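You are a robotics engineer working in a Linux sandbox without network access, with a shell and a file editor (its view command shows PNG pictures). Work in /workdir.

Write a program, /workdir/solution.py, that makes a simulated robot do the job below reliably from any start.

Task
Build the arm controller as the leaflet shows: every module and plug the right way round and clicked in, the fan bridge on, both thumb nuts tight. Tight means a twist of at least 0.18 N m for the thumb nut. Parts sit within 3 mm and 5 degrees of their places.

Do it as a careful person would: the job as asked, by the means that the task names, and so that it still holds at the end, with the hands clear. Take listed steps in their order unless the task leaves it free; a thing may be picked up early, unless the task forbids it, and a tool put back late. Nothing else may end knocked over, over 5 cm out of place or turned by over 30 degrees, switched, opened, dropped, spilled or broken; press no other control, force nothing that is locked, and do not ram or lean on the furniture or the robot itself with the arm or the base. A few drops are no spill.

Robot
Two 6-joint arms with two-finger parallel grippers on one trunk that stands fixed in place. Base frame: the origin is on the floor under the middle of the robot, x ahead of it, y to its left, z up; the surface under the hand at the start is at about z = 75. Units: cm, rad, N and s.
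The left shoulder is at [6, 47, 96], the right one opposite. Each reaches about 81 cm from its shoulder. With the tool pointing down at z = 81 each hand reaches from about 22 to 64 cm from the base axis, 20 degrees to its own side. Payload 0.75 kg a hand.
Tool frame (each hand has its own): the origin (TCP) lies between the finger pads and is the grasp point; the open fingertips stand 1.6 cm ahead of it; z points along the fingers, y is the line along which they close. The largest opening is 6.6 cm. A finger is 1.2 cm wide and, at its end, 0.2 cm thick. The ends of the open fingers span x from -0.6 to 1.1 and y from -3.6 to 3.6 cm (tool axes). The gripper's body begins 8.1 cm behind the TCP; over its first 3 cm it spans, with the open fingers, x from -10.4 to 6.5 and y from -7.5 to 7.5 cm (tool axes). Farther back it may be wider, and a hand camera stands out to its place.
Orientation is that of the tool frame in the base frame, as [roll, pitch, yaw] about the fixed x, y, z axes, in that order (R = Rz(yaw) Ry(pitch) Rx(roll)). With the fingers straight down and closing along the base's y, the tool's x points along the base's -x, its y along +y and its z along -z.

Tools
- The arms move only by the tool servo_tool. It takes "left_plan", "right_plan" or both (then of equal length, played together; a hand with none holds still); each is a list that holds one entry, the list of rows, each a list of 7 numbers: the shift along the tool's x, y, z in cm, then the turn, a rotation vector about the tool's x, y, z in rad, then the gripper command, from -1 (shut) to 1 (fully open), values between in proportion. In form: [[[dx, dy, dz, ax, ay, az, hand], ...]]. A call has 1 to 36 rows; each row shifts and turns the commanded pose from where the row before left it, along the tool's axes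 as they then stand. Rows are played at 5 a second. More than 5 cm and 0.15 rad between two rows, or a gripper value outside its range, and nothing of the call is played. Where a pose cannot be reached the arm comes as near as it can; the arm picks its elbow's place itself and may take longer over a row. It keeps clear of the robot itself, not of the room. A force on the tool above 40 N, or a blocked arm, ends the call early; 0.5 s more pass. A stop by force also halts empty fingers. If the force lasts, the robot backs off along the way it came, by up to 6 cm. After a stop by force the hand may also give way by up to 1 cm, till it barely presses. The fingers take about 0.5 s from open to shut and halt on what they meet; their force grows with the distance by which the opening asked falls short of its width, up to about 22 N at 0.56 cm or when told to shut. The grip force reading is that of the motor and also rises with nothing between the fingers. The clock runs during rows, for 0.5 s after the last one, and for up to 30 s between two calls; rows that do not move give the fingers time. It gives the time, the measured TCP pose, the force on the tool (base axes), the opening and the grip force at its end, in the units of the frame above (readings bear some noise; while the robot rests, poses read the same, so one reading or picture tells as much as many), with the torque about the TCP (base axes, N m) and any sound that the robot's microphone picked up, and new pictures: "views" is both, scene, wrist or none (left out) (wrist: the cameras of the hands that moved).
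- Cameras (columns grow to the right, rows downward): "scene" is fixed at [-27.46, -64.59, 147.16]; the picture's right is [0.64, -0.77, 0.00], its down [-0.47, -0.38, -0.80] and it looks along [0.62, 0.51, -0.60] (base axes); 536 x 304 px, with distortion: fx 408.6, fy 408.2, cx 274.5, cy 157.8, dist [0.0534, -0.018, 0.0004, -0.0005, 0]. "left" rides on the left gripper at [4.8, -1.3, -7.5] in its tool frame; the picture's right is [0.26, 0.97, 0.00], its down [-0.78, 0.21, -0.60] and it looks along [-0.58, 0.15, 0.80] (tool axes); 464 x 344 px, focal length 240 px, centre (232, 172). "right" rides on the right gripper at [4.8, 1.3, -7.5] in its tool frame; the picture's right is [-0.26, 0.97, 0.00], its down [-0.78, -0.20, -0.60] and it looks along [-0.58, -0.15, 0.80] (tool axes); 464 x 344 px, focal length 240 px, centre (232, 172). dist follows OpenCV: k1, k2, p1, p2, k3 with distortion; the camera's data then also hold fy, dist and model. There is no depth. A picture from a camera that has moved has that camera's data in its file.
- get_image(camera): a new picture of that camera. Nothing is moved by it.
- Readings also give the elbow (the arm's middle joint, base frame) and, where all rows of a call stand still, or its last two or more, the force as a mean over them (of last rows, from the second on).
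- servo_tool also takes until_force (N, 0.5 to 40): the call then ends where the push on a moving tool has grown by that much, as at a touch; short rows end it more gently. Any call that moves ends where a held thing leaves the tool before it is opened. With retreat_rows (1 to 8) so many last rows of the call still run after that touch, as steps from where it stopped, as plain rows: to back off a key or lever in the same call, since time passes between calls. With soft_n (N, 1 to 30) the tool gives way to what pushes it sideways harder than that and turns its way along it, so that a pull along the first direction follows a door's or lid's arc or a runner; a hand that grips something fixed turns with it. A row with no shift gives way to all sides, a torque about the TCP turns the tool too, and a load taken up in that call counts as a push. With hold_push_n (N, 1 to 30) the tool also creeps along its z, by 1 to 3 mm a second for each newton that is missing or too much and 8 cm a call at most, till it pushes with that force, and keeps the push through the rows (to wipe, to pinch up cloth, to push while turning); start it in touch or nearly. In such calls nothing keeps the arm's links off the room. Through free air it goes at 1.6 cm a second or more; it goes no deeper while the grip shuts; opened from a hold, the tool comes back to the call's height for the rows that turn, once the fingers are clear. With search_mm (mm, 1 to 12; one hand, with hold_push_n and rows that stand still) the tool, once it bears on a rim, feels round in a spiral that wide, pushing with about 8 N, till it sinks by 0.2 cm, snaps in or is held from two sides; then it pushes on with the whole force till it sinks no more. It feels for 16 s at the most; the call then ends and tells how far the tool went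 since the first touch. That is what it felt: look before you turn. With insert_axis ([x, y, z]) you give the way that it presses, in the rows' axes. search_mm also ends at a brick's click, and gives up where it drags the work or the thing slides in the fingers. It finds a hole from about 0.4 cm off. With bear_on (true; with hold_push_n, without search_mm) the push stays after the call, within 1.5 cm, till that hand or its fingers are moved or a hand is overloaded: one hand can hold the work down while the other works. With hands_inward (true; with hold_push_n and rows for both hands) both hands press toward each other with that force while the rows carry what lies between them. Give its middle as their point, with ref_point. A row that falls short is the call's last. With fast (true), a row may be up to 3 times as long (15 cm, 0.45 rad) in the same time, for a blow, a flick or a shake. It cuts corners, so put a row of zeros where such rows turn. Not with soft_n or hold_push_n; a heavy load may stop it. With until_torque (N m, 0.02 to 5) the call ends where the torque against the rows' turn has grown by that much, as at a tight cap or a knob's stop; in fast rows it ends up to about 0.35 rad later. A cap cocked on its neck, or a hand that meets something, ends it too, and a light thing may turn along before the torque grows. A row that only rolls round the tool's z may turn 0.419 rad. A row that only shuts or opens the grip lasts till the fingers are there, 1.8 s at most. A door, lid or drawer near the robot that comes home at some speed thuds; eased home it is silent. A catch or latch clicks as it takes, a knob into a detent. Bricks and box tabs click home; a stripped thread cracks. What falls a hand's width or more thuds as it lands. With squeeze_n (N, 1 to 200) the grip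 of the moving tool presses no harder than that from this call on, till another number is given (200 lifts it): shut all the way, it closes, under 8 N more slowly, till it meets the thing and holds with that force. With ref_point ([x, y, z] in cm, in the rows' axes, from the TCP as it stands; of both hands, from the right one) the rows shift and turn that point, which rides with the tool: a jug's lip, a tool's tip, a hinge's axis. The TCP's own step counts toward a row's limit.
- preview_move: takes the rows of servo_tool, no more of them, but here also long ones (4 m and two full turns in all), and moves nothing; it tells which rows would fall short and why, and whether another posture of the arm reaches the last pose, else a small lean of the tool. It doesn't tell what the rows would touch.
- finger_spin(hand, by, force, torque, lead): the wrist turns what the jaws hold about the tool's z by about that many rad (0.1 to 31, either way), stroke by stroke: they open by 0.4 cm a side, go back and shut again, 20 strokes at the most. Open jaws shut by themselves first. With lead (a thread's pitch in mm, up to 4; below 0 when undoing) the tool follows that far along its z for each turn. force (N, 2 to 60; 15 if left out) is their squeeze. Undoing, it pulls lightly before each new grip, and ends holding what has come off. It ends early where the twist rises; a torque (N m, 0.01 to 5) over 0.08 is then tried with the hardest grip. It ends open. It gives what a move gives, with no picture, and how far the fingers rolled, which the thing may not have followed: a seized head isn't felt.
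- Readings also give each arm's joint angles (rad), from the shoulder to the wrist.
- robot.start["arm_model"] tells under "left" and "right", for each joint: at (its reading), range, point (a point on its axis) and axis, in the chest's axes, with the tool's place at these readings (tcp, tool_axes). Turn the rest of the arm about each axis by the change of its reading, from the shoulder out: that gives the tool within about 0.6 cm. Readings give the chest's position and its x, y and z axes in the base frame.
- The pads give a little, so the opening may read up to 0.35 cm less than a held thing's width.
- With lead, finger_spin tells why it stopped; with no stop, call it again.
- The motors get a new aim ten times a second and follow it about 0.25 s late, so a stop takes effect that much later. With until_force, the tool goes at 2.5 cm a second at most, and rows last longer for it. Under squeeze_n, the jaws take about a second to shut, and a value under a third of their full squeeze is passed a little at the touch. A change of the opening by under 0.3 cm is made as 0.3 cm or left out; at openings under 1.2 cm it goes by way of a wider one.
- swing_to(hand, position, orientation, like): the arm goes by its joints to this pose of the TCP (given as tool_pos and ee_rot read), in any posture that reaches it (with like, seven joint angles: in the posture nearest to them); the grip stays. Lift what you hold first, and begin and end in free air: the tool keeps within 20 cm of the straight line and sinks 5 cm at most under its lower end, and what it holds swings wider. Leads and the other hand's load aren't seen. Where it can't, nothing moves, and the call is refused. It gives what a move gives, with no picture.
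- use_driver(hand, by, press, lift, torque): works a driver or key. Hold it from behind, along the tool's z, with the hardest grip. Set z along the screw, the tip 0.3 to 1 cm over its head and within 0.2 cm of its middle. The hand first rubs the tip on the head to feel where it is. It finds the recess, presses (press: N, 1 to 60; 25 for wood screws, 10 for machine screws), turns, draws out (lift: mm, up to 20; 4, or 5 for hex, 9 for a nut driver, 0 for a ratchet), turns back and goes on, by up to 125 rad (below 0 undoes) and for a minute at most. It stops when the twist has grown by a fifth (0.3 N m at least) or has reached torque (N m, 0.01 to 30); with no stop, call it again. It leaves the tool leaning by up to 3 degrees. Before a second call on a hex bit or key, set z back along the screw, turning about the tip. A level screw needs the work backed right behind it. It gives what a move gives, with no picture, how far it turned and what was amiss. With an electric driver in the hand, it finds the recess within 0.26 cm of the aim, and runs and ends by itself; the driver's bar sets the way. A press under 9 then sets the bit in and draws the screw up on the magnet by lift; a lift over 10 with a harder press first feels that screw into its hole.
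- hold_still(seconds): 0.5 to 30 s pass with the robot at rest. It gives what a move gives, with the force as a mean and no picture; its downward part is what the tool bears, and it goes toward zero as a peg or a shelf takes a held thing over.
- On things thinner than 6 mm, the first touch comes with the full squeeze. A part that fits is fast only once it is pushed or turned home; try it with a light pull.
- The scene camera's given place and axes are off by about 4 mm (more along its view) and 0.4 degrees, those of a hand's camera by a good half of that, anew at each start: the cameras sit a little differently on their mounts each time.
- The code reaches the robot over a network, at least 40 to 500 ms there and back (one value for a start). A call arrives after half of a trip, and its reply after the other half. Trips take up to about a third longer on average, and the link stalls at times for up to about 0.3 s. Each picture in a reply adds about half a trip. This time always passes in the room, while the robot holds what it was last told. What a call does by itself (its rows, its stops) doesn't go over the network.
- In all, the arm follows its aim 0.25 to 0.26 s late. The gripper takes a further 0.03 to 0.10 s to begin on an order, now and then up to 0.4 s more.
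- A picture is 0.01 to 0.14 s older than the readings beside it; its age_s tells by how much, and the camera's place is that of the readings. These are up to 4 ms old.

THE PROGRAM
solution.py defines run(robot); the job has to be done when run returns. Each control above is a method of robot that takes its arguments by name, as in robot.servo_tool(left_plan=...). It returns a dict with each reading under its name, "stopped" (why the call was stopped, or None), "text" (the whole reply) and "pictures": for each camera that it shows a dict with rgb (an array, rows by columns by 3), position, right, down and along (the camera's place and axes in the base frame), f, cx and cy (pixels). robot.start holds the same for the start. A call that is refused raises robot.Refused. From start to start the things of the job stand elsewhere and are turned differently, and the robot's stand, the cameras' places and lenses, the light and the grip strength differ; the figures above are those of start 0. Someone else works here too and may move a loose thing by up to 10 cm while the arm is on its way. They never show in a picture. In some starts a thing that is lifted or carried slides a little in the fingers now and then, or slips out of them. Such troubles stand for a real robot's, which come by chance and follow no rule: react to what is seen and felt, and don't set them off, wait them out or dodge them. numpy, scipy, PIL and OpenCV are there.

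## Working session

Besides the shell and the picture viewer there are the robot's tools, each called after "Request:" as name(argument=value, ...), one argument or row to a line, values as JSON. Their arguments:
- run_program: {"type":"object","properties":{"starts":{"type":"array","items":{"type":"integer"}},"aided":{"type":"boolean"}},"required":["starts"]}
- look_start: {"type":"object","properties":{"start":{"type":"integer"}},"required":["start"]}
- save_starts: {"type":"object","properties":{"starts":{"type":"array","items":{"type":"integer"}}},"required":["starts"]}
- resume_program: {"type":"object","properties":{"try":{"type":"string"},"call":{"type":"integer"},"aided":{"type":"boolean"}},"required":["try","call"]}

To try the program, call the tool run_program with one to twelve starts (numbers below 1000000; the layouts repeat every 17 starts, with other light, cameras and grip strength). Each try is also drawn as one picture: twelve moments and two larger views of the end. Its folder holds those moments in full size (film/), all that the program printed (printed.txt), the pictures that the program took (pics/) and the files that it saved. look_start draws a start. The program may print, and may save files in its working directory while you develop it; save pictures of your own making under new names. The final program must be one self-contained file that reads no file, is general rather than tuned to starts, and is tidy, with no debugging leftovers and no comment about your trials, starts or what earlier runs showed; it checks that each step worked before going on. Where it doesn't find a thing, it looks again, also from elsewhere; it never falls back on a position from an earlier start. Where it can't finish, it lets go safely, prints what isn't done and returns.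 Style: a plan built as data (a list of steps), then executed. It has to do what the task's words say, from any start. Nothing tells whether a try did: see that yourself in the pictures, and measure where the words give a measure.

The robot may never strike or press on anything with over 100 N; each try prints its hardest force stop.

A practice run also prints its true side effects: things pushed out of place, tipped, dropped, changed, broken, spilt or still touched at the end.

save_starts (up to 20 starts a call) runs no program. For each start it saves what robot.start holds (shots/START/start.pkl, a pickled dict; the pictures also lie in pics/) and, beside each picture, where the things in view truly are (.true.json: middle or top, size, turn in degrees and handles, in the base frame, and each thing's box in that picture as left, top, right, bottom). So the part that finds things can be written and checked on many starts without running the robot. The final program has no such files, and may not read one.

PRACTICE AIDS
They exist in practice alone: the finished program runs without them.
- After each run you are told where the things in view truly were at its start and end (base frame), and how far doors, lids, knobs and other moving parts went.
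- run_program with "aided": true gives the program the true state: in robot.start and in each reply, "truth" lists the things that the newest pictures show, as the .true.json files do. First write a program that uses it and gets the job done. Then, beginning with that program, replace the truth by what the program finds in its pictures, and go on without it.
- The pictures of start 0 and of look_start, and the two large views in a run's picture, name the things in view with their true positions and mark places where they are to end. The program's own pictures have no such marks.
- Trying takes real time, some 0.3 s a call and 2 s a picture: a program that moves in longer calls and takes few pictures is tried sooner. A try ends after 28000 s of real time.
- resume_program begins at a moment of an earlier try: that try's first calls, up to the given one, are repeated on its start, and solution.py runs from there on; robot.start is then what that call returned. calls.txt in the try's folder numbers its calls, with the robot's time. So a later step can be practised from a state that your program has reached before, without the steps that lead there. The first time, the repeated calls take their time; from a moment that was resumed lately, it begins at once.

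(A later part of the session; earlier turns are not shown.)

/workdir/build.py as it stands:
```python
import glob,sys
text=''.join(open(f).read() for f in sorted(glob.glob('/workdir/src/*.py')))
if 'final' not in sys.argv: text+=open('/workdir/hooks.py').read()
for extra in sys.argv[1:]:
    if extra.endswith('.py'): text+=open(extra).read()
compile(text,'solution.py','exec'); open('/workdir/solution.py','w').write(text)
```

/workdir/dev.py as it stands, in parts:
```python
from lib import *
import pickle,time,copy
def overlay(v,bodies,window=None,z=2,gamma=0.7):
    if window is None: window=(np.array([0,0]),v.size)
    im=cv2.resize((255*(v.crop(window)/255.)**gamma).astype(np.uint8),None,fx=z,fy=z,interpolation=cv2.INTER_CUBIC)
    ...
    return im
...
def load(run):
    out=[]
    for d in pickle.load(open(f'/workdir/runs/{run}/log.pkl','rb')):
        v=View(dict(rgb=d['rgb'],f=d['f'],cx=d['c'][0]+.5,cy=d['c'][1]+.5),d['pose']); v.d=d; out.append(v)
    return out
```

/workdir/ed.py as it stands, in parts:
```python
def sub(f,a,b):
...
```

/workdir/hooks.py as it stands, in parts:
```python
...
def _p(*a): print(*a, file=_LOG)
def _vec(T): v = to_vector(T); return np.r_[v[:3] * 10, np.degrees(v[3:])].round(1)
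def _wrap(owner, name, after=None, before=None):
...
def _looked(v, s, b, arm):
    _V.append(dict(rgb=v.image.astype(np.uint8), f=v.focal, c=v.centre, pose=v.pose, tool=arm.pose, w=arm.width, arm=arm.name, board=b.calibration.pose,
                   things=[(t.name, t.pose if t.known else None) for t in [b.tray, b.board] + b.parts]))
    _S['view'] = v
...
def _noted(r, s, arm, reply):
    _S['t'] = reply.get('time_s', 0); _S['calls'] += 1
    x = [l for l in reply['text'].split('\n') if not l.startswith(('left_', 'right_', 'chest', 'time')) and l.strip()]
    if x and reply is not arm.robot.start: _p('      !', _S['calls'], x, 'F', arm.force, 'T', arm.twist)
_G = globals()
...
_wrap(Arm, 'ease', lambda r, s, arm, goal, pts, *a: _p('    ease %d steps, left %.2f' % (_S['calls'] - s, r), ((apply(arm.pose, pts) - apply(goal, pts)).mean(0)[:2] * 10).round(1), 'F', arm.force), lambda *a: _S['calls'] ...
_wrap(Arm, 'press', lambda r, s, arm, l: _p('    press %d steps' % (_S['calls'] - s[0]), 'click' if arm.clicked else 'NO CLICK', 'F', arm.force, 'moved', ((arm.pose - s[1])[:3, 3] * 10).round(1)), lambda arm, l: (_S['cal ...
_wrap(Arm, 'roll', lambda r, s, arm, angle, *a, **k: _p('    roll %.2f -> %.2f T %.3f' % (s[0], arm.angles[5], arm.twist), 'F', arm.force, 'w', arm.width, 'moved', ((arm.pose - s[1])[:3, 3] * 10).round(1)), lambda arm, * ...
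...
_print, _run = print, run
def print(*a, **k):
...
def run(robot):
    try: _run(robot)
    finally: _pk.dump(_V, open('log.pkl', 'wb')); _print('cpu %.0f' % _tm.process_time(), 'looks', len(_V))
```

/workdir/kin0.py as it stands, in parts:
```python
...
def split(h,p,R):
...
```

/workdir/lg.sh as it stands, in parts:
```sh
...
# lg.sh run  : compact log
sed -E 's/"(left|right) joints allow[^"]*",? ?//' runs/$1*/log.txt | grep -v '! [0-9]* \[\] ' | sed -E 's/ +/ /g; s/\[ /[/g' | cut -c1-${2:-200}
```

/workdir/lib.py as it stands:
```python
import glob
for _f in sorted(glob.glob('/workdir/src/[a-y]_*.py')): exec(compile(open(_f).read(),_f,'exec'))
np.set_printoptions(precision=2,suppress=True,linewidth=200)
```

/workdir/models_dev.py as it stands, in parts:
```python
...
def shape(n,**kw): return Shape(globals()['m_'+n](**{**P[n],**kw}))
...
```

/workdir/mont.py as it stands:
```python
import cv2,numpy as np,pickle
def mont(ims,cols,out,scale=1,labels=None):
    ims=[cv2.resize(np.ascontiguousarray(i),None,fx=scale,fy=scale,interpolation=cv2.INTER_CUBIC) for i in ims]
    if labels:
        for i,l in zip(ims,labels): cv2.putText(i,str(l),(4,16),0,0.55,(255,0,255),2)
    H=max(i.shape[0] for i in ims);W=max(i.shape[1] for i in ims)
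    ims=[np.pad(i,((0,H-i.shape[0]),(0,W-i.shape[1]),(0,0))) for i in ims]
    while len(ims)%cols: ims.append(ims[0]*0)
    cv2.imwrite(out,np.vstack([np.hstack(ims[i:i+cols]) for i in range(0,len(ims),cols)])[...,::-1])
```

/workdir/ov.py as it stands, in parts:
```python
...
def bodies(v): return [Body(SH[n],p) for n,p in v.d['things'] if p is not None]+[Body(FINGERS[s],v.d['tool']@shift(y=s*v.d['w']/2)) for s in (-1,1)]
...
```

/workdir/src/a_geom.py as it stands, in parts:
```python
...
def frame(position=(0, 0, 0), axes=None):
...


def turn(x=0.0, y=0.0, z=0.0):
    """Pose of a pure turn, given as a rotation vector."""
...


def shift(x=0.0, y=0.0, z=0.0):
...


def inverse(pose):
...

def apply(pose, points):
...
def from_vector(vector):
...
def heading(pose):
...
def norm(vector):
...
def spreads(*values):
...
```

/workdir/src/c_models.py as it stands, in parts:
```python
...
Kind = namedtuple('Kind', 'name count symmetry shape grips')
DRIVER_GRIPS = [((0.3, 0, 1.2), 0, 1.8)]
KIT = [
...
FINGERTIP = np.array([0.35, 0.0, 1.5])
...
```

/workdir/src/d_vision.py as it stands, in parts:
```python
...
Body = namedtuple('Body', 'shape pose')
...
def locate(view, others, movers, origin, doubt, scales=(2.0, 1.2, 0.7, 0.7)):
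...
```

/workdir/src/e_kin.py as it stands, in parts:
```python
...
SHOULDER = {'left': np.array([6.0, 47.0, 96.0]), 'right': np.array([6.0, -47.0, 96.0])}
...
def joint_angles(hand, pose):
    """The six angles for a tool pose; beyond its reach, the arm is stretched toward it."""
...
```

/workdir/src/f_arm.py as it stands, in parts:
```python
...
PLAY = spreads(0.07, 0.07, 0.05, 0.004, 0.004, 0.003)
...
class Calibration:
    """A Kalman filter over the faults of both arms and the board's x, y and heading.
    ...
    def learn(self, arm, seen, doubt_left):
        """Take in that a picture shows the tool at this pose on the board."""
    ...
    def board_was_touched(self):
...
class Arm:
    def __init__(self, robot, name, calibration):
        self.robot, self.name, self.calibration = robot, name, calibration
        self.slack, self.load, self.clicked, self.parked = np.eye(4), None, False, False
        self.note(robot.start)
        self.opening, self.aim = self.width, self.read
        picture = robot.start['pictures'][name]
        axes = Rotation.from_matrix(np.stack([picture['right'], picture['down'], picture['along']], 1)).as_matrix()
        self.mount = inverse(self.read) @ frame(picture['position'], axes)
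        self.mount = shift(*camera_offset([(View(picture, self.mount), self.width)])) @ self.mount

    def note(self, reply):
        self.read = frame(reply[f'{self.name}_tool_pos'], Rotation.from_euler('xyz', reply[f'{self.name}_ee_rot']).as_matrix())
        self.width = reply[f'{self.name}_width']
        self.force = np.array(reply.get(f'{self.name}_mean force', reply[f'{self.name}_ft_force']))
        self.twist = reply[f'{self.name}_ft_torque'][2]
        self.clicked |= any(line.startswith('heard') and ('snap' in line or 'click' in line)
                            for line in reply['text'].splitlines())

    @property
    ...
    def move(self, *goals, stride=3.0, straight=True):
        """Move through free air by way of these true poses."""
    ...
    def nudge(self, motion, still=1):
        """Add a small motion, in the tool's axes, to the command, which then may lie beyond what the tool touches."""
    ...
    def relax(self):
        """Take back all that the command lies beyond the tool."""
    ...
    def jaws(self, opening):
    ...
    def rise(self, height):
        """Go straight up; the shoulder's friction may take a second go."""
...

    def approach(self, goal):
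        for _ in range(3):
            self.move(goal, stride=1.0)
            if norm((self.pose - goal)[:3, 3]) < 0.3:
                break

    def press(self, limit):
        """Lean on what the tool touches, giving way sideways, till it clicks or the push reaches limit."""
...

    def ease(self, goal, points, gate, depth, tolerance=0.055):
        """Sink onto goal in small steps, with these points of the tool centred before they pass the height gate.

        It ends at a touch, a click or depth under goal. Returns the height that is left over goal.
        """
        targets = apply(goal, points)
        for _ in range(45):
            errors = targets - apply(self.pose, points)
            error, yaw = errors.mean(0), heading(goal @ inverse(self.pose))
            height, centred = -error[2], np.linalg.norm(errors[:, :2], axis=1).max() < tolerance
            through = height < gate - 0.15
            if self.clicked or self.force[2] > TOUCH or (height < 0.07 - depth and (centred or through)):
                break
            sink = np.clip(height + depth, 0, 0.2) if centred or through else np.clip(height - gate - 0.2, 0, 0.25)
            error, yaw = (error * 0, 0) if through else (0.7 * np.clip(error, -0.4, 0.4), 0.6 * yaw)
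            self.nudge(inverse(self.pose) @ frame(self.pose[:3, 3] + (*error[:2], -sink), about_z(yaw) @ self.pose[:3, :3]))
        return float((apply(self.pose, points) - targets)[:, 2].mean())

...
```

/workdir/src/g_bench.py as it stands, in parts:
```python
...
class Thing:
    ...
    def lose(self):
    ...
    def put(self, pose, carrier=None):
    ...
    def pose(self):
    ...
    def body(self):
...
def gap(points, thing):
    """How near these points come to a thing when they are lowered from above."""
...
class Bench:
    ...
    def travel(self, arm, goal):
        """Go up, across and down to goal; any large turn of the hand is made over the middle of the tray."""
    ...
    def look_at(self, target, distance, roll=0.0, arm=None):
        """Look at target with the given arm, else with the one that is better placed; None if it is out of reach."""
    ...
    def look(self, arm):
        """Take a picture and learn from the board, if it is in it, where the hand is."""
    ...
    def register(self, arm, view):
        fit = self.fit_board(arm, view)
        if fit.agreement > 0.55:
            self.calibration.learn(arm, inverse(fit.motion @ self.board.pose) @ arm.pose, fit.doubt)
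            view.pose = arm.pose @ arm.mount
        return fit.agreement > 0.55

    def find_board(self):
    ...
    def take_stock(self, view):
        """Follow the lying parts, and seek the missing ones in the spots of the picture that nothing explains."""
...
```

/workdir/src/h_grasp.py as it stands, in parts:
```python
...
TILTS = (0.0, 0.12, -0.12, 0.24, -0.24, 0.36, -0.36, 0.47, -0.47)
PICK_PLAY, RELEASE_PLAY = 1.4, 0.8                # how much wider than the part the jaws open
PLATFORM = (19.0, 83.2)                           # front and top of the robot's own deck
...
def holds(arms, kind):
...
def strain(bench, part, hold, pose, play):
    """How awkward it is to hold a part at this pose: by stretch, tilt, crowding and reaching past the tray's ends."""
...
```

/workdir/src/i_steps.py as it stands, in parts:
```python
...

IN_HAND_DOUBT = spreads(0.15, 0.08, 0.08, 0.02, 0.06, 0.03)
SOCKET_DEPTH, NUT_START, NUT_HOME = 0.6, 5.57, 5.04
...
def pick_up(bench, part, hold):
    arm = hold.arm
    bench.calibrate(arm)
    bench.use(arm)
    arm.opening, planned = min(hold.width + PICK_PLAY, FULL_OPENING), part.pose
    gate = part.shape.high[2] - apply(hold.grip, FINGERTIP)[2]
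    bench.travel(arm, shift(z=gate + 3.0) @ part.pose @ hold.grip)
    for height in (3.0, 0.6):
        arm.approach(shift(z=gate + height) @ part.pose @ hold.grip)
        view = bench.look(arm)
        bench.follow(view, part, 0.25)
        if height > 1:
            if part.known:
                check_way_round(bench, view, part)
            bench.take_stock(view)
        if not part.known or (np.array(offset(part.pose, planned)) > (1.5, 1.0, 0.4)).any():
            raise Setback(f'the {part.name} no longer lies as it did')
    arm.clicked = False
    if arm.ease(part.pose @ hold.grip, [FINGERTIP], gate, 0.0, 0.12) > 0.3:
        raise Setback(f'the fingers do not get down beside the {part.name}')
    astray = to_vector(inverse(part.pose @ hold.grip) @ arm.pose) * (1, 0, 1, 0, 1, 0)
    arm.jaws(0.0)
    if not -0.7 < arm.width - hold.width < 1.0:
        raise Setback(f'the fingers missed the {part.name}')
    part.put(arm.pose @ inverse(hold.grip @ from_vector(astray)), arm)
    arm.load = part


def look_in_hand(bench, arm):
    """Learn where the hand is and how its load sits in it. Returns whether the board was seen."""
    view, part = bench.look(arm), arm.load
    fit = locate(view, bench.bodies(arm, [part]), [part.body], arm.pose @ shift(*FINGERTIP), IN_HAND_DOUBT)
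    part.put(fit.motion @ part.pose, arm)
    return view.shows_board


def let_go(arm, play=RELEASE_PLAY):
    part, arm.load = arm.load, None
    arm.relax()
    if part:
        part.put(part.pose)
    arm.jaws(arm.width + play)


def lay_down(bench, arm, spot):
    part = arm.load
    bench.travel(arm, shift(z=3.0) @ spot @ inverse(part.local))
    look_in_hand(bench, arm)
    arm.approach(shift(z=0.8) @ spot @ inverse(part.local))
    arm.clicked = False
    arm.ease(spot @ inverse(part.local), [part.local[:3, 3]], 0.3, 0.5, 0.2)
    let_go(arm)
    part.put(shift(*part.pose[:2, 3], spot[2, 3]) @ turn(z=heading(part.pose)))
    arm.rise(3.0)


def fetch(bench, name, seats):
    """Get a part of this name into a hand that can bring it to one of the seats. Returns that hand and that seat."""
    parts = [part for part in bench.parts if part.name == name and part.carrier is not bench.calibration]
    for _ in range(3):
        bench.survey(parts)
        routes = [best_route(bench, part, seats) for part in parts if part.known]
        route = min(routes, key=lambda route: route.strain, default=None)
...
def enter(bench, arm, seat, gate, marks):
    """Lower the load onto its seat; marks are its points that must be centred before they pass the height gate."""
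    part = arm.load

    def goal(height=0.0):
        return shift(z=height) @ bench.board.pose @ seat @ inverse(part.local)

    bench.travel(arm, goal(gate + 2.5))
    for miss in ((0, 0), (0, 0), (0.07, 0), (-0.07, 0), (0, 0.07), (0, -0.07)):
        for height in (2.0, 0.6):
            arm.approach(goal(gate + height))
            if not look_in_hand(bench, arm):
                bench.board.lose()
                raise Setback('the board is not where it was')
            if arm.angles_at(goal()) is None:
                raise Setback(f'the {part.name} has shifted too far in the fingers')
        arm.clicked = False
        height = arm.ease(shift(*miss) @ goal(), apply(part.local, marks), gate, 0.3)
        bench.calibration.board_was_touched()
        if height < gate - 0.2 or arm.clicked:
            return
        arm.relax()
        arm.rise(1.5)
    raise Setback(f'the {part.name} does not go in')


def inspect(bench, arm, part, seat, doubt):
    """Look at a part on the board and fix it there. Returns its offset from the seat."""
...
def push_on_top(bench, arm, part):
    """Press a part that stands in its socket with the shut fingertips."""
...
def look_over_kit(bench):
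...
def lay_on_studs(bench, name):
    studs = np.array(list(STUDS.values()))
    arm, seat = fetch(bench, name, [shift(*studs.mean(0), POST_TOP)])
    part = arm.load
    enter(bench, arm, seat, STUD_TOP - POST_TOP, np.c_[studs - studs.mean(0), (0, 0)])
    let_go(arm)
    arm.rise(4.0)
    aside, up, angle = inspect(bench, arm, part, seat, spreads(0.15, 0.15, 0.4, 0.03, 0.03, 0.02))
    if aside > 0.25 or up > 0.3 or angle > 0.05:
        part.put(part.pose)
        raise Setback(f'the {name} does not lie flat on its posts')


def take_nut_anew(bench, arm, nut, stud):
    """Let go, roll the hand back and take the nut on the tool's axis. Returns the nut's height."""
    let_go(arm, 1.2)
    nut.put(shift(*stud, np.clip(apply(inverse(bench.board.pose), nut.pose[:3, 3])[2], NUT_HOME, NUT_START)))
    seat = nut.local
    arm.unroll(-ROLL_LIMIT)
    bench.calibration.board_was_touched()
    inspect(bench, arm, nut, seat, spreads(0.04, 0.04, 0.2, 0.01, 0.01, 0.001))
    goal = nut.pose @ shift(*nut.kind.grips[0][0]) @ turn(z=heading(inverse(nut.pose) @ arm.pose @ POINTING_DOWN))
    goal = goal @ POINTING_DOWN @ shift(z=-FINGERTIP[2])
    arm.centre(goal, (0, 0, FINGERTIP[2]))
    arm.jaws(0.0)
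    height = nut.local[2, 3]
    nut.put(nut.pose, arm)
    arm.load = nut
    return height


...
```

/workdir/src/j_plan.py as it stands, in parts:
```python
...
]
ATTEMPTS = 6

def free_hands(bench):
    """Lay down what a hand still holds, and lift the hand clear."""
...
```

View /workdir/v/a.png

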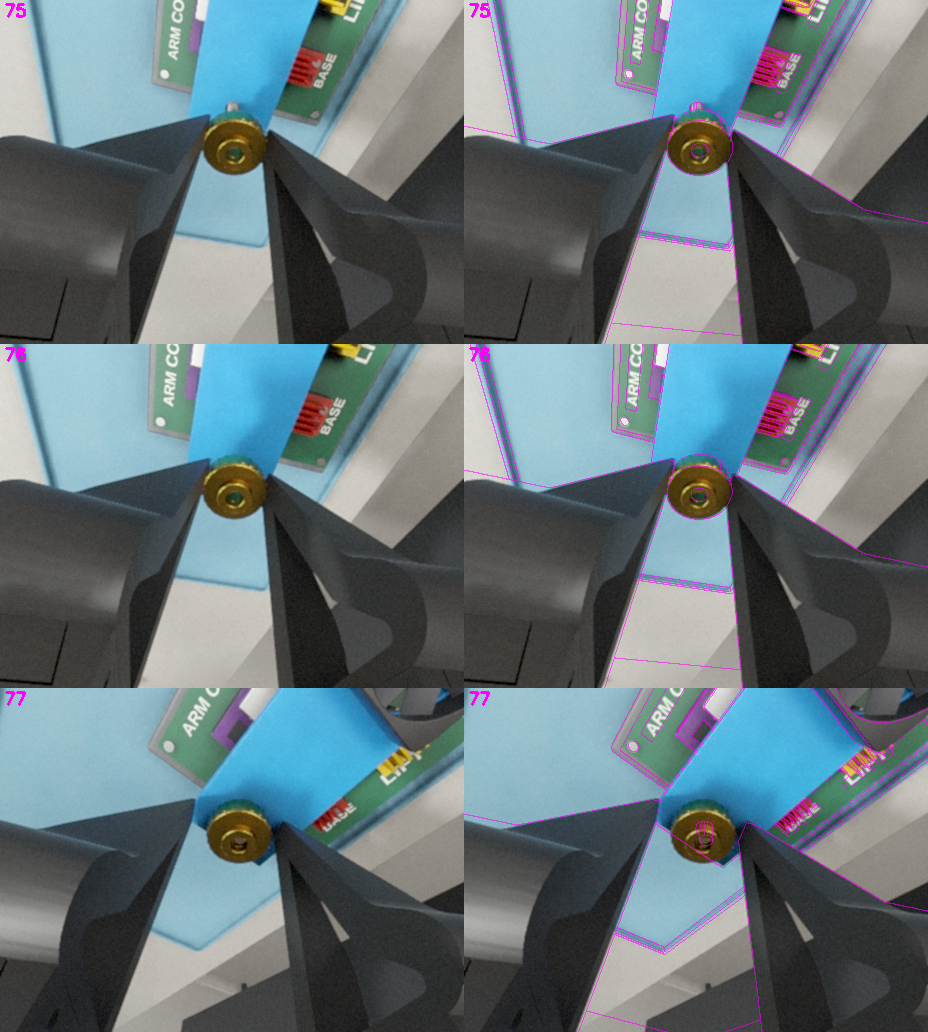

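```bash
cd /workdir && grep -E '! (46[6-9]|47[0-3]|66[89]|67[0-4]|81[5-9]|82[01]) |holds' runs/025_start6/log.txt | sed -E 's/"(left|right) joints allow[^"]*",? ?//; s/ +/ /g' | tail -32 | cut -c1-140; grep -E '^(46[89]|47[0-9]|48[0-9]) ' runs/025_start6/calls.txt | tr '\n' ';'; ls runs/025_start6/film runs/025_start6/pics | head -30; cat runs/025_start6/pics/$(ls runs/025_start6/pics | sed -n 9p); grep -n "look 6[6-9]\|look 7[0-4]\|screw_on\|pick thumb" runs/025_start6/log.txt | cut -c1-80
```

```text
 holds w 1.30 [ 0. 0. -0.4 0. 0. 0. ]
 holds w 1.28 [-0. -0.5 -0.7 -0.2 0. -0. ]
 holds w 1.28 [ 0. -0.5 1. 0.5 -0. -0. ]
 holds w 3.89 [0.2 0. 1.2 0. 0.4 0. ]
 ! 466 [] F [-3. 4.5 2. ] T -0.02
 ! 467 [] F [-2.8 3. 0.9] T 0.0
 ! 468 [] F [-1.94 2.66 2.09] T 0.03
 holds w 2.42 [-0. -1. 0.1 -1.2 0. -0. ]
 ! 469 [] F [ 0.6 1. -2.3] T -0.03
 ! 470 [] F [-0.3 -0.6 -4.1] T -0.04
 ! 471 ['stopped in row 7 (left hand): the held thing left the tool; the commanded pose is now the measured one'] F [-1.9 1. -0.9] T -0.04
 ! 472 [] F [ 3.39 -3.91 -1.09] T 0.02
 ! 473 [] F [ 2.24 -3.03 -1.77] T 0.05
 holds w 2.42 [ 0.7 -0. -0.7 -0. 0.3 0. ]
 holds w 2.48 [-0. 1.2 -0.4 0.3 -0. -0. ]
 ! 668 [] F [-1.3 3.2 1.9] T 0.03
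 ! 669 [] F [-0.7 1.7 1.4] T 0.02
 ! 670 [] F [-1.7 3.3 1.5] T 0.02
 ! 671 [] F [-1.9 1.8 1.5] T 0.0
 ! 672 [] F [-2.37 3.9 2.91] T -0.03
 holds w 2.48 [ 0. -2.4 -0.6 -0.3 0. -0. ]
 ! 673 ['stopped in row 6 (left hand): the held thing left the tool; the commanded pose is now the measured one'] F [-0.6 -0.7 -2.4] T 0.02
 ! 674 [] F [ 0.01 0.21 -2.66] T 0.01
 holds w 2.48 [-0. -2.3 0.6 -1. 0. -0. ]
 ! 815 [] F [-1.3 2.2 1. ] T 0.04
 ! 816 [] F [-1.7 2.9 2. ] T -0.01
 ! 817 [] F [-1.3 3.7 1.5] T 0.02
 ! 818 [] F [-0.6 1.1 1.5] T 0.06
 ! 819 [] F [-1.29 2.72 2.26] T 0.01
 holds w 2.42 [ 1. -0. 0.2 0. -0.4 0. ]
 ! 820 ['stopped in row 6 (left hand): the held thing left the tool; the commanded pose is now the measured one'] F [-2. 2.5 0.6] T 0.02
 ! 821 [] F [-0.29 0.18 -3.17] T 0.04
468 657.1 s servo_tool;469 658.9 s servo_tool;470 660.4 s servo_tool;471 662.5 s servo_tool;472 664.3 s servo_tool;473 665.7 s servo_tool;474 665.9 s get_image;475 667.9 s servo_tool;476 673.1 s servo_tool;477 674.5 s servo_tool;478 674.7 s get_image;479 677.4 s servo_tool;480 678.6 s servo_tool;481 678.8 s get_image;482 680.6 s servo_tool;483 681.7 s servo_tool;484 682.9 s servo_tool;485 684.0 s servo_tool;486 685.2 s servo_tool;487 686.3 s servo_tool;488 687.5 s servo_tool;489 688.6 s servo_tool;runs/025_start6/film:
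00_0s.png
01_81s.png
02_132s.png
03_207s.png
04_320s.png
05_487s.png
06_668s.png
07_870s.png
08_1095s.png
09_1352s.png
10_1693s.png
11_2001s.png

runs/025_start6/pics:
000_left.json
000_left.png
000_right.json
000_right.png
000_scene.json
000_scene.png
005_left.json
005_left.png
008_left.json
008_left.png
010_left.json
010_left.png
013_left.json
013_left.png
015_left.json
{"position": [23.24, 17.78, 104.05], "right": [-0.2624, 0.9649, 0.0089], "down": [0.7846, 0.2079, 0.5841], "along": [0.5618, 0.1603, -0.8116], "f": 239.7, "cx": 232.0, "cy": 172.0, "age_s": 0.093}648:  look 66 left board 0.78 [-0.2 -0.2 -0.1 -0.2  0.1 -0. ] sd [0.2 0.1 0.2]
671:  look 67 left board 0.74 [-0.2  0.  -0.2 -0.1  0.2 -0. ] sd [0.2 0.2 0.2]
673:== screw_on ('thumb nut', 'first stud') t 728
676:pick thumb nut left yaw -90 tilt 0.00 at [36.21  6.61 75.44] call 456
679:  look 68 left board 0.40 [ 0.4 -0.5 -0.2 -0.1  0.  -0.1] sd [0.1 0.3 0.6]
682:  look 69 left board 0.44 [ 0.8 -0.9 -0.2 -0.2 -0.1 -0.2] sd [0.1 0.3 0.4]
702:  look 70 left board 0.74 [-0.3 -0.4 -0.4  0.  -0.2 -0.1] sd [0.4 0.5 0.3]
704:  look 71 left board 0.80 [-0.2  1.  -0.9 -0.1 -0.2  0. ] sd [0.5 0.4 0.4]
706:  look 72 left board 0.74 [ 0.4  0.1 -0.1  0.2  0.  -0.1] sd [0.5 0.4 0.5]
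710:pick thumb nut left yaw 180 tilt 0.00 at [38.5   0.94 75.4 ] call 476
715:  look 73 left board 0.38 [ 0.9 -0.3 -0.1  0.   0.1  0. ] sd [0.4 0.5 0.7]
719:  look 74 left board 0.11 [-0.3  2.   0.8 -0.3  0.  -0. ] sd [0.9 0.6 0.8]
804:pick thumb nut left yaw 90 tilt 0.00 at [36.01 -0.33 75.42] call 538
980:pick thumb nut left yaw 90 tilt 0.00 at [30.71  1.98 75.4 ] call 657
1038:pick thumb nut left yaw 90 tilt 0.00 at [30.84  2.43 75.4 ] call 690
1211:pick thumb nut left yaw 0 tilt 0.00 at [29.21  1.87 75.4 ] call 806
```

```bash
cd /workdir && export OMP_NUM_THREADS=1; grep -c "pop" runs/025_start6/log.txt; python3 ov.py 025 185,95,295,205 3 26 31 36 46 12 27
```

```text
2
```

View /workdir/v/a.png

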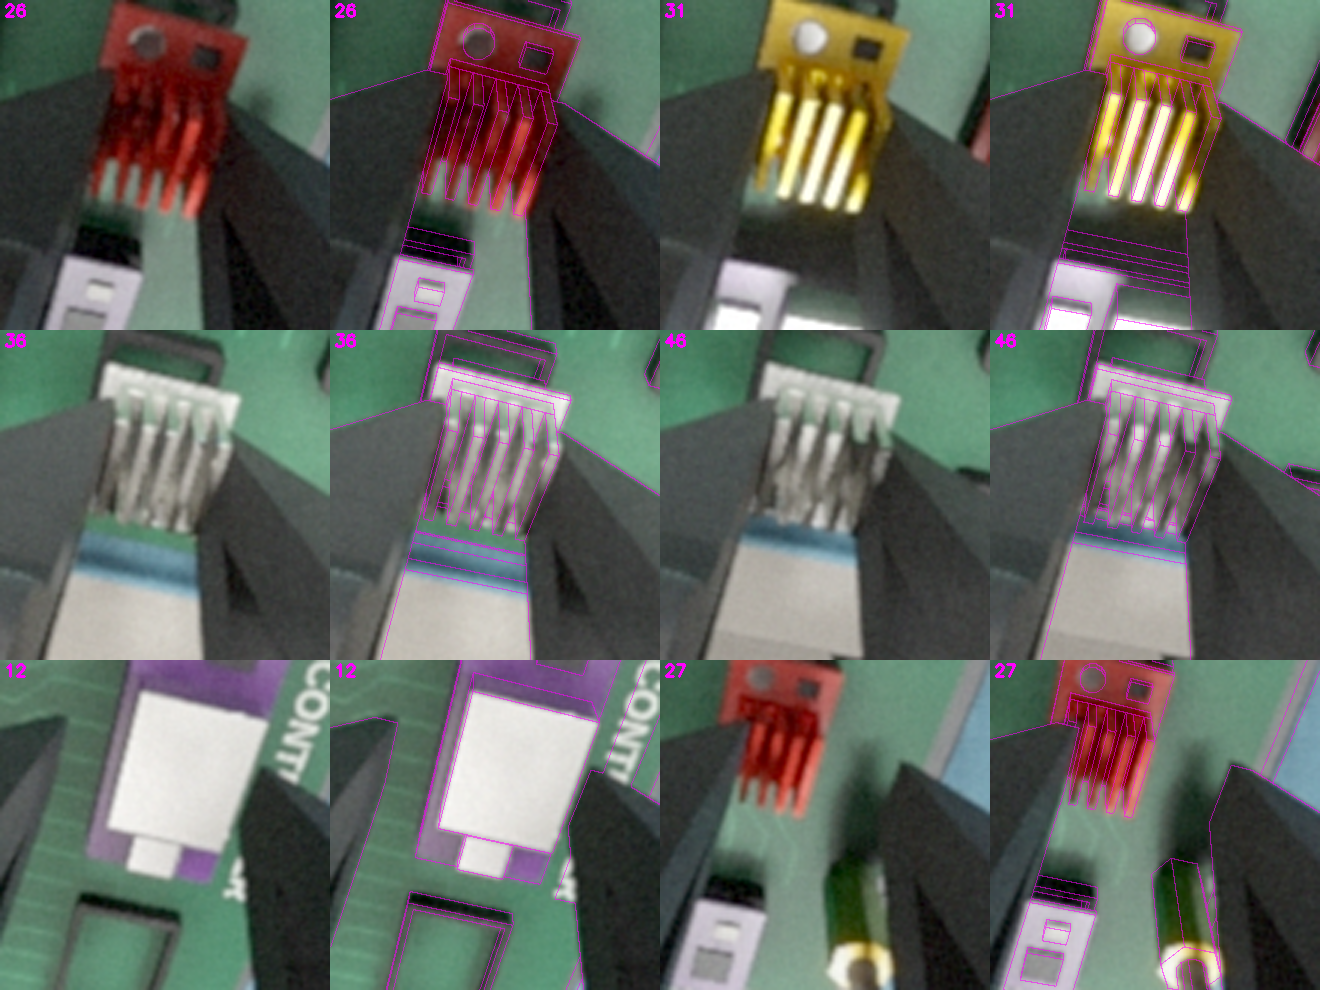

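```bash
cd /workdir && sed -n '48,57p' runs/025_start6/calls.txt | tr '\n' ';'; cat > x1.py <<'EOF'

def run(robot):
    arm = Arm.__new__(Arm); arm.robot, arm.name, arm.calibration = robot, 'left', Calibration()
    arm.slack, arm.load, arm.clicked, arm.parked = np.eye(4), None, False, False
    arm.note(robot.start); arm.opening, arm.aim = arm.width, arm.read
    _print(robot.start['text'][-300:], arm.read[:3, 3])
    arm.jaws(0.0)
    arm.ease(shift(z=-4) @ arm.pose, [FINGERTIP], 0.0, 0.0, 0.1)
    _print(arm.read[:3, 3], arm.force)
    arm.clicked = False
    arm.press(30)
    _print(arm.read[:3, 3], arm.force, arm.clicked)
    arm.relax()
EOF
python3 build.py x1.py; export OMP_NUM_THREADS=1; python3 - <<'EOF'
from dev import *
V=load('025_start6')
for a,b in ((11,12),(16,17),(21,22),(26,27),(31,32)):
    print(((V[b].d['tool']-V[a].d['tool'])[:3,3]*10).round(1))
EOF
```

```text
48 105.8 s servo_tool;49 107.4 s servo_tool;50 108.9 s servo_tool;51 110.3 s servo_tool;52 112.2 s servo_tool;53 113.8 s servo_tool;54 115.1 s servo_tool;55 115.4 s get_image;56 117.4 s servo_tool;57 124.2 s servo_tool;[-5.6  4.5 11.9]
[-3.8  1.3 23. ]
[-0.6  1.7 23.9]
[-5.6  5.8 13.6]
[-1.9  2.4 18.4]
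```

Request:
resume_program(
  try="025_start6",
  call=54,
)

```text
start 6: the program ran to its end; ended at 138 s after 17 calls; force stops 0; side effects: none; picture: runs/026_start6/film.png
truly, at the start (base frame, cm): fan bridge middle [43.2, 20.0, 76.2], turned -90.0 degrees; processor module middle [41.5, 38.0, 76.3], turned -90.0 degrees; regulator module middle [42.5, 6.0, 76.4], turned -90.0 degrees; relay middle [42.5, -1.0, 76.6], turned -90.0 degrees; driver module middle [35.0, 33.5, 76.5], turned -90.0 degrees; driver module middle [35.0, 40.5, 76.5], turned -90.0 degrees; driver module middle [28.5, 33.5, 76.5], turned -90.0 degrees; terminal plug middle [28.0, 6.5, 76.5], turned -90.0 degrees; terminal plug middle [28.0, -0.5, 76.5], turned -90.0 degrees; thumb nut middle [35.2, 6.5, 76.1], turned -90.0 degrees; thumb nut middle [35.2, -0.5, 76.1], turned -90.0 degrees; controller board middle [32.7, 20.0, 78.4], turned -90.0 degrees; antistatic work tray middle [35.5, 20.0, 75.5], turned -90.0 degrees; controller leaflet middle [39.5, -29.5, 88.3], turned -101.0 degrees; motor power cord middle [56.3, 39.2, 75.8]; table tennis ball middle [63.7, -3.0, 81.6], turned -90.0 degrees
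truly, at the end (base frame, cm): fan bridge middle [43.2, 20.0, 76.2], turned -90.0 degrees; processor module middle [35.3, 23.6, 78.1], turned -90.0 degrees; regulator module middle [42.5, 6.0, 76.4], turned -90.0 degrees; relay middle [42.5, -1.0, 76.6], turned -90.0 degrees; driver module middle [35.0, 33.5, 76.5], turned -90.0 degrees; driver module middle [35.0, 40.5, 76.5], turned -90.0 degrees; terminal plug middle [28.0, 6.5, 76.5], turned -90.0 degrees; terminal plug middle [28.0, -0.5, 76.5], turned -90.0 degrees; thumb nut middle [35.2, 6.5, 76.1], turned -90.0 degrees; thumb nut middle [35.2, -0.5, 76.1], turned -90.0 degrees; controller board middle [32.7, 20.0, 78.4], turned -90.0 degrees; antistatic work tray middle [35.5, 20.0, 75.5], turned -90.0 degrees; barrel power plug middle [57.0, 19.7, 76.1], turned -124.0 degrees; barrel power jack middle [59.6, 17.9, 76.0], turned -124.0 degrees; taped wire joint middle [59.1, 14.6, 75.5], turned -104.0 degrees; motor power cord middle [56.3, 39.2, 75.8]
truly, parts that move: bench power switch turns from -10 (shut) to 10 (open) degrees: 10 at the start, 10 to 10 on the way, 10 at the end

right_grasp_force: 0.1
right_joint angles: [0.325, 0.089, 0.0, 1.306, 0.028, 1.604, -0.019]
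right_elbow: [14.1, -44.29, 125.39]
left joints allow a turn about the tool's z of: [2.094, -3.84]
chest position: [0.0, 0.0, 96.01]
chest axes: [[1.0, 0.0, 0.0], [0.0, 1.0, 0.0], [0.0, 0.0, 1.0]]
heard: pop [34.76 23.8  82.03]
[34.76 23.73 80.76] [-0.2  1.   7.1]
[34.7  23.75 80.64] [ 0.06 -0.68 14.24] True
```

```bash
cd /workdir && cat > t8.py <<'EOF'
import sys; sys.argv=['x','025']
from ov import *
if len(__import__('os').environ.get('CV1','')): cv2.setNumThreads(1)
for i in (8,26,36,75):
    v=V[i]; B=bodies(v); names=[n for n,p in v.d['things'] if p is not None]
    bp=v.d['board']; mov=[b for b in B[1:-2] if np.abs(apply(inverse(bp),b.pose[:3,3])[:2]/[6,9]).max()<1]; oth=[b for b in B if not any(b is m for m in mov)]
    t=time.process_time(); w=time.time(); f=locate(v,oth,mov,v.d['tool'],PLAY*2); print(i,'%.2f'%f.agreement,'cpu %.2f wall %.2f'%(time.process_time()-t,time.time()-w))
EOF
python3 t8.py; echo; OMP_NUM_THREADS=1 python3 t8.py; echo; CV1=1 OMP_NUM_THREADS=1 python3 t8.py; echo; CV1=1 python3 t8.py; python3 -c "import threadpoolctl" 
```

```text
8 0.73 cpu 0.19 wall 0.20
26 0.65 cpu 0.37 wall 0.37
36 0.67 cpu 0.38 wall 0.38
75 0.71 cpu 0.25 wall 0.26

8 0.73 cpu 0.19 wall 0.19
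26 0.65 cpu 0.35 wall 0.35
36 0.67 cpu 0.37 wall 0.38
75 0.71 cpu 0.24 wall 0.24

8 0.73 cpu 0.19 wall 0.19
26 0.65 cpu 0.35 wall 0.35
36 0.67 cpu 0.37 wall 0.37
75 0.71 cpu 0.26 wall 0.26

8 0.73 cpu 0.19 wall 0.19
26 0.65 cpu 0.37 wall 0.37
36 0.67 cpu 0.37 wall 0.37
75 0.71 cpu 0.24 wall 0.24Traceback (most recent call last):
  File "<string>", line 1, in <module>
    import threadpoolctl
ModuleNotFoundError: No module named 'threadpoolctl'
```

```bash
cd /workdir && python3 - <<'EOF'
from ed import sub
# --- arm
sub('f_arm.py', """        self.slack, self.load, self.clicked, self.parked = np.eye(4), None, False, False
""", """        self.slack, self.load, self.clicked, self.parked = np.eye(4), None, False, False
        self.pops = []                            # where the fingertips were when a latch let go
""")
sub('f_arm.py', """        self.clicked |= any(line.startswith('heard') and ('snap' in line or 'click' in line)
                            for line in reply['text'].splitlines())
""", """        for line in reply['text'].splitlines():
            if line.startswith('heard'):
                self.clicked |= 'snap' in line or 'click' in line
                self.pops += [apply(self.pose, FINGERTIP)] * line.count('pop')
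""")
sub('f_arm.py', """    def approach(self, goal):
""", '''    def withdraw(self, start, height):
        """Rise to a height over the pose start, in small steps that keep the fingertips from straying sideways."""
        for _ in range(16):
            error = apply(start, FINGERTIP) - apply(self.pose, FINGERTIP)
            if error[2] < -height:
                break
            self.nudge(inverse(self.pose) @ shift(*0.8 * np.clip(error[:2], -0.4, 0.4), 0.33) @ self.pose)
        self.aim = self.read

    def approach(self, goal):
''')
sub('f_arm.py', '''    def ease(self, goal, points, gate, depth, tolerance=0.055):
        """Sink onto goal in small steps, with these points of the tool centred before they pass the height gate.

        It ends at a touch, a click or depth under goal. Returns the height that is left over goal.
''', '''    def ease(self, goal, points, gate, depth, tolerance=0.055, guided=False):
        """Sink onto goal in small steps, with these points of the tool centred before they pass the height gate.

        Under the gate, a guided load is left to find its own way. It ends at a touch, a click or depth under goal.
        Returns the height that is left over goal.
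''')
sub('f_arm.py', "(error * 0, 0) if through else", "(error * 0, 0) if through and guided else")
# --- kit, grasp
sub('c_models.py', "DRIVER_GRIPS = [((0.3, 0, 1.2), 0, 1.8)]", "DRIVER_GRIPS = [((0.3, 0, 1.2), 0, 1.4)]")
sub('h_grasp.py', "PICK_PLAY, RELEASE_PLAY = 1.4, 0.8 ", "PICK_PLAY, RELEASE_PLAY = 1.5, 1.2 ")
# --- bench
sub('g_bench.py', """        if fit.agreement > 0.55:
            self.calibration.learn(arm, inverse(fit.motion @ self.board.pose) @ arm.pose, fit.doubt)
            view.pose = arm.pose @ arm.mount
        return fit.agreement > 0.55
""", """        seen = inverse(fit.motion @ self.board.pose) @ arm.pose
        as_expected = arm in self.calibrated and norm((inverse(self.board.pose) @ arm.pose - seen)[:3, 3]) < 0.3
        if fit.agreement < (0.4 if as_expected else 0.55):
            return False
        self.calibration.learn(arm, seen, fit.doubt)
        view.pose = arm.pose @ arm.mount
        return True
""")
# --- steps
sub('i_steps.py', "IN_HAND_DOUBT = spreads(0.15, 0.08, 0.08, 0.02, 0.06, 0.03)",
 "GRASP_DOUBT, SLIDE_DOUBT = spreads(0.06, 0.05, 0.04, 0.012, 0.01, 0.02), spreads(0.3, 0.08, 0.3, 0.02, 0.15, 0.03)")
sub('i_steps.py', """    part.put(arm.pose @ inverse(hold.grip @ from_vector(astray)), arm)
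    arm.load = part
""", """    part.put(arm.pose @ inverse(hold.grip @ from_vector(astray)), arm)
    arm.load, part.grasped = part, part.local
    arm.withdraw(arm.pose, 0.3)
""")
sub('i_steps.py', """    fit = locate(view, bench.bodies(arm, [part]), [part.body], arm.pose @ shift(*FINGERTIP), IN_HAND_DOUBT)
    part.put(fit.motion @ part.pose, arm)
    return view.shows_board
""", """    body, tip = Body(part.shape, arm.pose @ part.grasped), arm.pose @ shift(*FINGERTIP)
    firm, loose = (locate(view, bench.bodies(arm, [part]), [body], tip, doubt) for doubt in (GRASP_DOUBT, SLIDE_DOUBT))
    slid = loose.agreement > firm.agreement + 0.1
    _p('    firm %.2f' % firm.agreement, _vec(inverse(tip) @ firm.motion @ tip), 'loose %.2f' % loose.agreement, _vec(inverse(tip) @ loose.motion @ tip), 'SLID' * slid)
    part.put((loose if slid else firm).motion @ body.pose, arm)
    if slid:
        part.grasped = part.local
    return view.shows_board
""")
sub('i_steps.py', """def let_go(arm, play=RELEASE_PLAY):
    part, arm.load = arm.load, None
    arm.relax()
    if part:
        part.put(part.pose)
    arm.jaws(arm.width + play)
""", '''def let_go(arm, leave=True):
    """Open the jaws and, to leave the part, lift the fingers clear of it."""
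    part, arm.load = arm.load, None
    arm.relax()
    part.put(part.pose)
    start = arm.pose
    arm.jaws(arm.width + RELEASE_PLAY)
    if leave:
        arm.withdraw(start, apply(part.pose, part.shape.points)[:, 2].max() - apply(start, FINGERTIP)[2] + 0.3)
''')
sub('i_steps.py', """    part.put(shift(*part.pose[:2, 3], spot[2, 3]) @ turn(z=heading(part.pose)))
    arm.rise(3.0)
""", """    part.put(shift(*part.pose[:2, 3], spot[2, 3]) @ turn(z=heading(part.pose)))
""")
sub('i_steps.py', """    for miss in ((0, 0), (0, 0), (0.07, 0), (-0.07, 0), (0, 0.07), (0, -0.07)):
        for height in (2.0, 0.6):
""", """    for miss in (0, 0, 0.1, -0.1, 0.2, -0.2):
        for height in (2.0, 0.6):
""")
sub('i_steps.py', "arm.ease(shift(*miss) @ goal(), apply(part.local, marks), gate, 0.3)", "arm.ease(goal() @ shift(x=miss), apply(part.local, marks), gate, 0.3, guided=True)")
sub('i_steps.py', """        arm.relax()
        arm.rise(1.5)
    raise""", """        arm.relax()
        arm.withdraw(arm.pose, 0.3)
    raise""")
sub('i_steps.py', """    arm.relax()
    bench.calibration.board_was_touched()
    arm.rise(2.5)
""", """    arm.relax()
    arm.withdraw(arm.pose, 0.4)
    bench.calibration.board_was_touched()
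    return arm.clicked


def mend_latches(bench, arm):
    \"\"\"For each latch that was heard to let go, press the nearest parts till one of them clicks again.\"\"\"
    for _ in range(3):
        if arm.pops:
            place = arm.pops.pop()
            fitted = [part for part in bench.parts if part.carrier is bench.calibration and gap(place[None], part) < 4]
            any(push_on_top(bench, arm, part) for part in sorted(fitted, key=lambda part: gap(place[None], part)))
""")
sub('i_steps.py', """    arm.jaws(0.0)
    arm.approach(shift(z=0.8) @ goal)
""", """    arm.rise(goal[2, 3] + 2.0 - arm.pose[2, 3])
    arm.jaws(0.0)
    arm.approach(shift(z=2.0) @ goal)
    bench.look(arm)
    arm.approach(shift(z=0.6) @ goal)
""")
sub('i_steps.py', """    let_go(arm)
    arm.rise(3.0)
    doubt = spreads(0.05, 0.05, 0.3, 0.03, 0.03, 0.03)
    aside, up, angle = inspect(bench, arm, part, seat, doubt)
    clicked = arm.clicked
    if not clicked or up > 0.25:
        push_on_top(bench, arm, part)
        clicked |= arm.clicked
        aside, up, angle = inspect(bench, arm, part, seat, doubt)
""", """    let_go(arm)
    arm.rise(2.0)
    doubt = spreads(0.05, 0.05, 0.3, 0.03, 0.03, 0.03)
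    aside, up, angle = inspect(bench, arm, part, seat, doubt)
    clicked = arm.clicked
    if not clicked or up > 0.25:
        clicked |= push_on_top(bench, arm, part)
        arm.rise(2.0)
        aside, up, angle = inspect(bench, arm, part, seat, doubt)
    mend_latches(bench, arm)
""")
sub('i_steps.py', """    let_go(arm)
    arm.rise(4.0)
    aside, up, angle = inspect(bench, arm, part, seat, spreads(0.15""", """    let_go(arm)
    arm.rise(3.0)
    aside, up, angle = inspect(bench, arm, part, seat, spreads(0.15""")
sub('i_steps.py', "    let_go(arm, 1.2)\n", "    let_go(arm, leave=False)\n")
sub('i_steps.py', """    nut.put(shift(*stud, np.clip(apply(inverse(bench.board.pose), nut.pose[:3, 3])[2], NUT_HOME, NUT_START)))
    seat = nut.local
""", """    seat = shift(*stud, np.clip(apply(inverse(bench.board.pose), nut.pose[:3, 3])[2], NUT_HOME, NUT_START))
    nut.put(bench.board.pose @ seat, bench.calibration)
""")
sub('i_steps.py', """    nut.put(nut.pose, arm)
    arm.load = nut
""", """    nut.put(nut.pose, arm)
    arm.load, nut.grasped = nut, nut.local
""")
sub('i_steps.py', """            arm.rise(4.0)
            inspect""", """            arm.rise(2.0)
            inspect""")
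sub('j_plan.py', """            let_go(arm)
            arm.rise(TRANSIT""", """            arm.relax()
            arm.rise(TRANSIT""")
sub('j_plan.py', "ATTEMPTS = 6", "ATTEMPTS = 4")
# --- hooks
sub('/workdir/hooks.py', "dict(rgb=v.image.astype(np.uint8), f=", "dict(f=")
sub('/workdir/hooks.py', "and l.strip()]", "and l.strip() and 'joints allow' not in l]")
sub('/workdir/hooks.py', "    _S['t'] = reply.get('time_s', 0); _S['calls'] += 1\n", "    _S['t'] = reply.get('time_s', 0); _S['calls'] += 1\n    if _S['t'] > _S.get('cap', 1500): raise SystemError('dev time cap')\n")
sub('/workdir/hooks.py', "_wrap(Arm, 'press'", "_wrap(Arm, 'withdraw', lambda r, s, arm, start, h: _p('    withdraw %d steps' % (_S['calls'] - s), 'worst %.1f' % _S['worst']), lambda arm, start, h: _S.update(worst=0, line=apply(start, FINGERTIP)) or _S['calls'])\n_wrap(Arm, 'nudge', lambda r, s, arm, *a, **k: 'line' in _S and _S.update(worst=max(_S['worst'], 10 * norm((apply(arm.pose, FINGERTIP) - _S['line'])[:2]))))\n_wrap(Arm, 'press'")
sub('/workdir/hooks.py', "    try: _run(robot)\n", "    try: _G.get('experiment', lambda robot: False)(robot) or _run(robot)\n    except SystemError as e: print(e)\n")
sub('/workdir/dev.py', """    for d in pickle.load(open(f'/workdir/runs/{run}/log.pkl','rb')):
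""", """    import glob
    files=[f for f in sorted(glob.glob(f'/workdir/runs/{run}/pics/*.png'),key=lambda f:int(f.split('/')[-1].split('_')[0])) if '/000_' not in f]
    for d,f in zip(pickle.load(open(f'/workdir/runs/{run}/log.pkl','rb')),files):
        if 'rgb' not in d: d['rgb']=cv2.imread(f)[...,::-1]
""")
EOF
cat > x2.py <<'EOF'

import os
def experiment(robot):
    start = int(os.getcwd().split('start')[-1])
    if start not in (6, 105, 23, 40): return False
    bench = Bench(robot); look_over_kit(bench); arm = bench.arms[0]
    rng = np.random.default_rng(start)
    def show(place):
        for d, roll in ((20, 0), (16, 0.9), (16, -0.9)):
            bench.look_at(place, d, roll, arm)
    if start in (6, 105):
        names = ['thumb nut', 'terminal plug']
        for i in range(30):
            if _S['t'] > 1200: break
            part = next((p for p in bench.parts if p.name == names[i % 2] and p.known), None)
            if part is None: continue
            arm = min(bench.arms, key=lambda a: norm(SHOULDER[a.name] - part.pose[:3, 3]))
            hold = min(holds([arm], part.kind), key=lambda h: strain(bench, part, h, part.pose, PICK_PLAY) + 0.1 * abs(joint_angles(arm.name, part.pose @ h.grip)[5]))
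            if i % 4 == 2: hold = hold._replace(grip=hold.grip @ shift(x=-0.3, z=0.25)); _p('DEEP')
            spot = part.pose
            try:
                pick_up(bench, part, hold)
                bench.travel(arm, shift(2, 0, 7) @ arm.pose); look_in_hand(bench, arm)
                lay_down(bench, arm, spot)
            except Setback as s:
                print('setback', i, s); free_hands(bench); show(spot[:3, 3]); bench.take_stock(_S['view'])
    else:
        for part in bench.parts:
            try:
                if not part.known: continue
                hold = min(holds([arm], part.kind), key=lambda h: strain(bench, part, h, part.pose, PICK_PLAY))
                spot = part.pose
                pick_up(bench, part, hold)
                arm.rise(6)
                try: arm.move(shift(*arm.pose[:3, 3]) @ turn(*(rng.normal(size=2) * (0.1 if part.name == 'fan bridge' else 0.3)).clip(-.5, .5)) @ frame(axes=arm.pose[:3, :3]))
                except Setback: pass
                arm.load = None; arm.jaws(5.0); part.lose(); _p('DROPPED', part.name)
                show(spot[:3, 3])
            except Setback as s:
                print('setback', s); free_hands(bench)
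        for y in (0, 16, -16): bench.look_at(apply(bench.tray.pose, (0, y, 0)), 28, 0, arm)
    return True
EOF
python3 build.py x2.py && cat fake.py | head -40 && OMP_NUM_THREADS=1 python3 t7.py "[(32.7,20),(42.7,5)]" 2>&1 | tail -30
```

```text
# a stand-in robot that only integrates rows and repeats a stored picture: catches slips of the pen
from lib import *
import pickle
class Fake:
    Refused=RuntimeError
    def __init__(s,n=0):
        s.start=pickle.load(open(f'/workdir/shots/{n}/start.pkl','rb')); s.r=dict(s.start); s.r['stopped']=None; s.r.setdefault('text','')
    def servo_tool(s,**k):
        for h in ('left','right'):
            if h+'_plan' in k:
                T=frame(s.r[h+'_tool_pos'],Rotation.from_euler('xyz',s.r[h+'_ee_rot']).as_matrix())
                for row in k[h+'_plan'][0]: T=T@from_vector(np.array(row[:6]))
                s.r[h+'_tool_pos']=T[:3,3]; s.r[h+'_ee_rot']=Rotation.from_matrix(T[:3,:3]).as_euler('xyz')
        return dict(s.r)
    def get_image(s,camera): return dict(s.r)
(32.7, 20) 1s proce L-90/0.00 0; regul L90/0.00 0; relay L90/0.36 5; red d L0/0.00 0; yello L0/0.00 7; white L180/0.00 0; termi L90/0.00 0; termi L90/0.12 1; fan b L0/0.00 0; thumb L90/0.00 1; thumb L90/0.00 3
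(42.7, 5) 5s proce L-90/0.00 0; regul R90/-0.36 5; relay R90/0.12 9 >[ -2. -16.]; relay R0/-0.24 2; red d L0/0.00 1; yello L180/0.00 7; white L180/0.00 0; termi R90/-0.12 2; termi R90/0.00 3; fan b L180/0.24 4; thumb R135/0.00 13 >[-11.  -6.]; thumb L0/0.00 2; thumb R90/0.00 5
```

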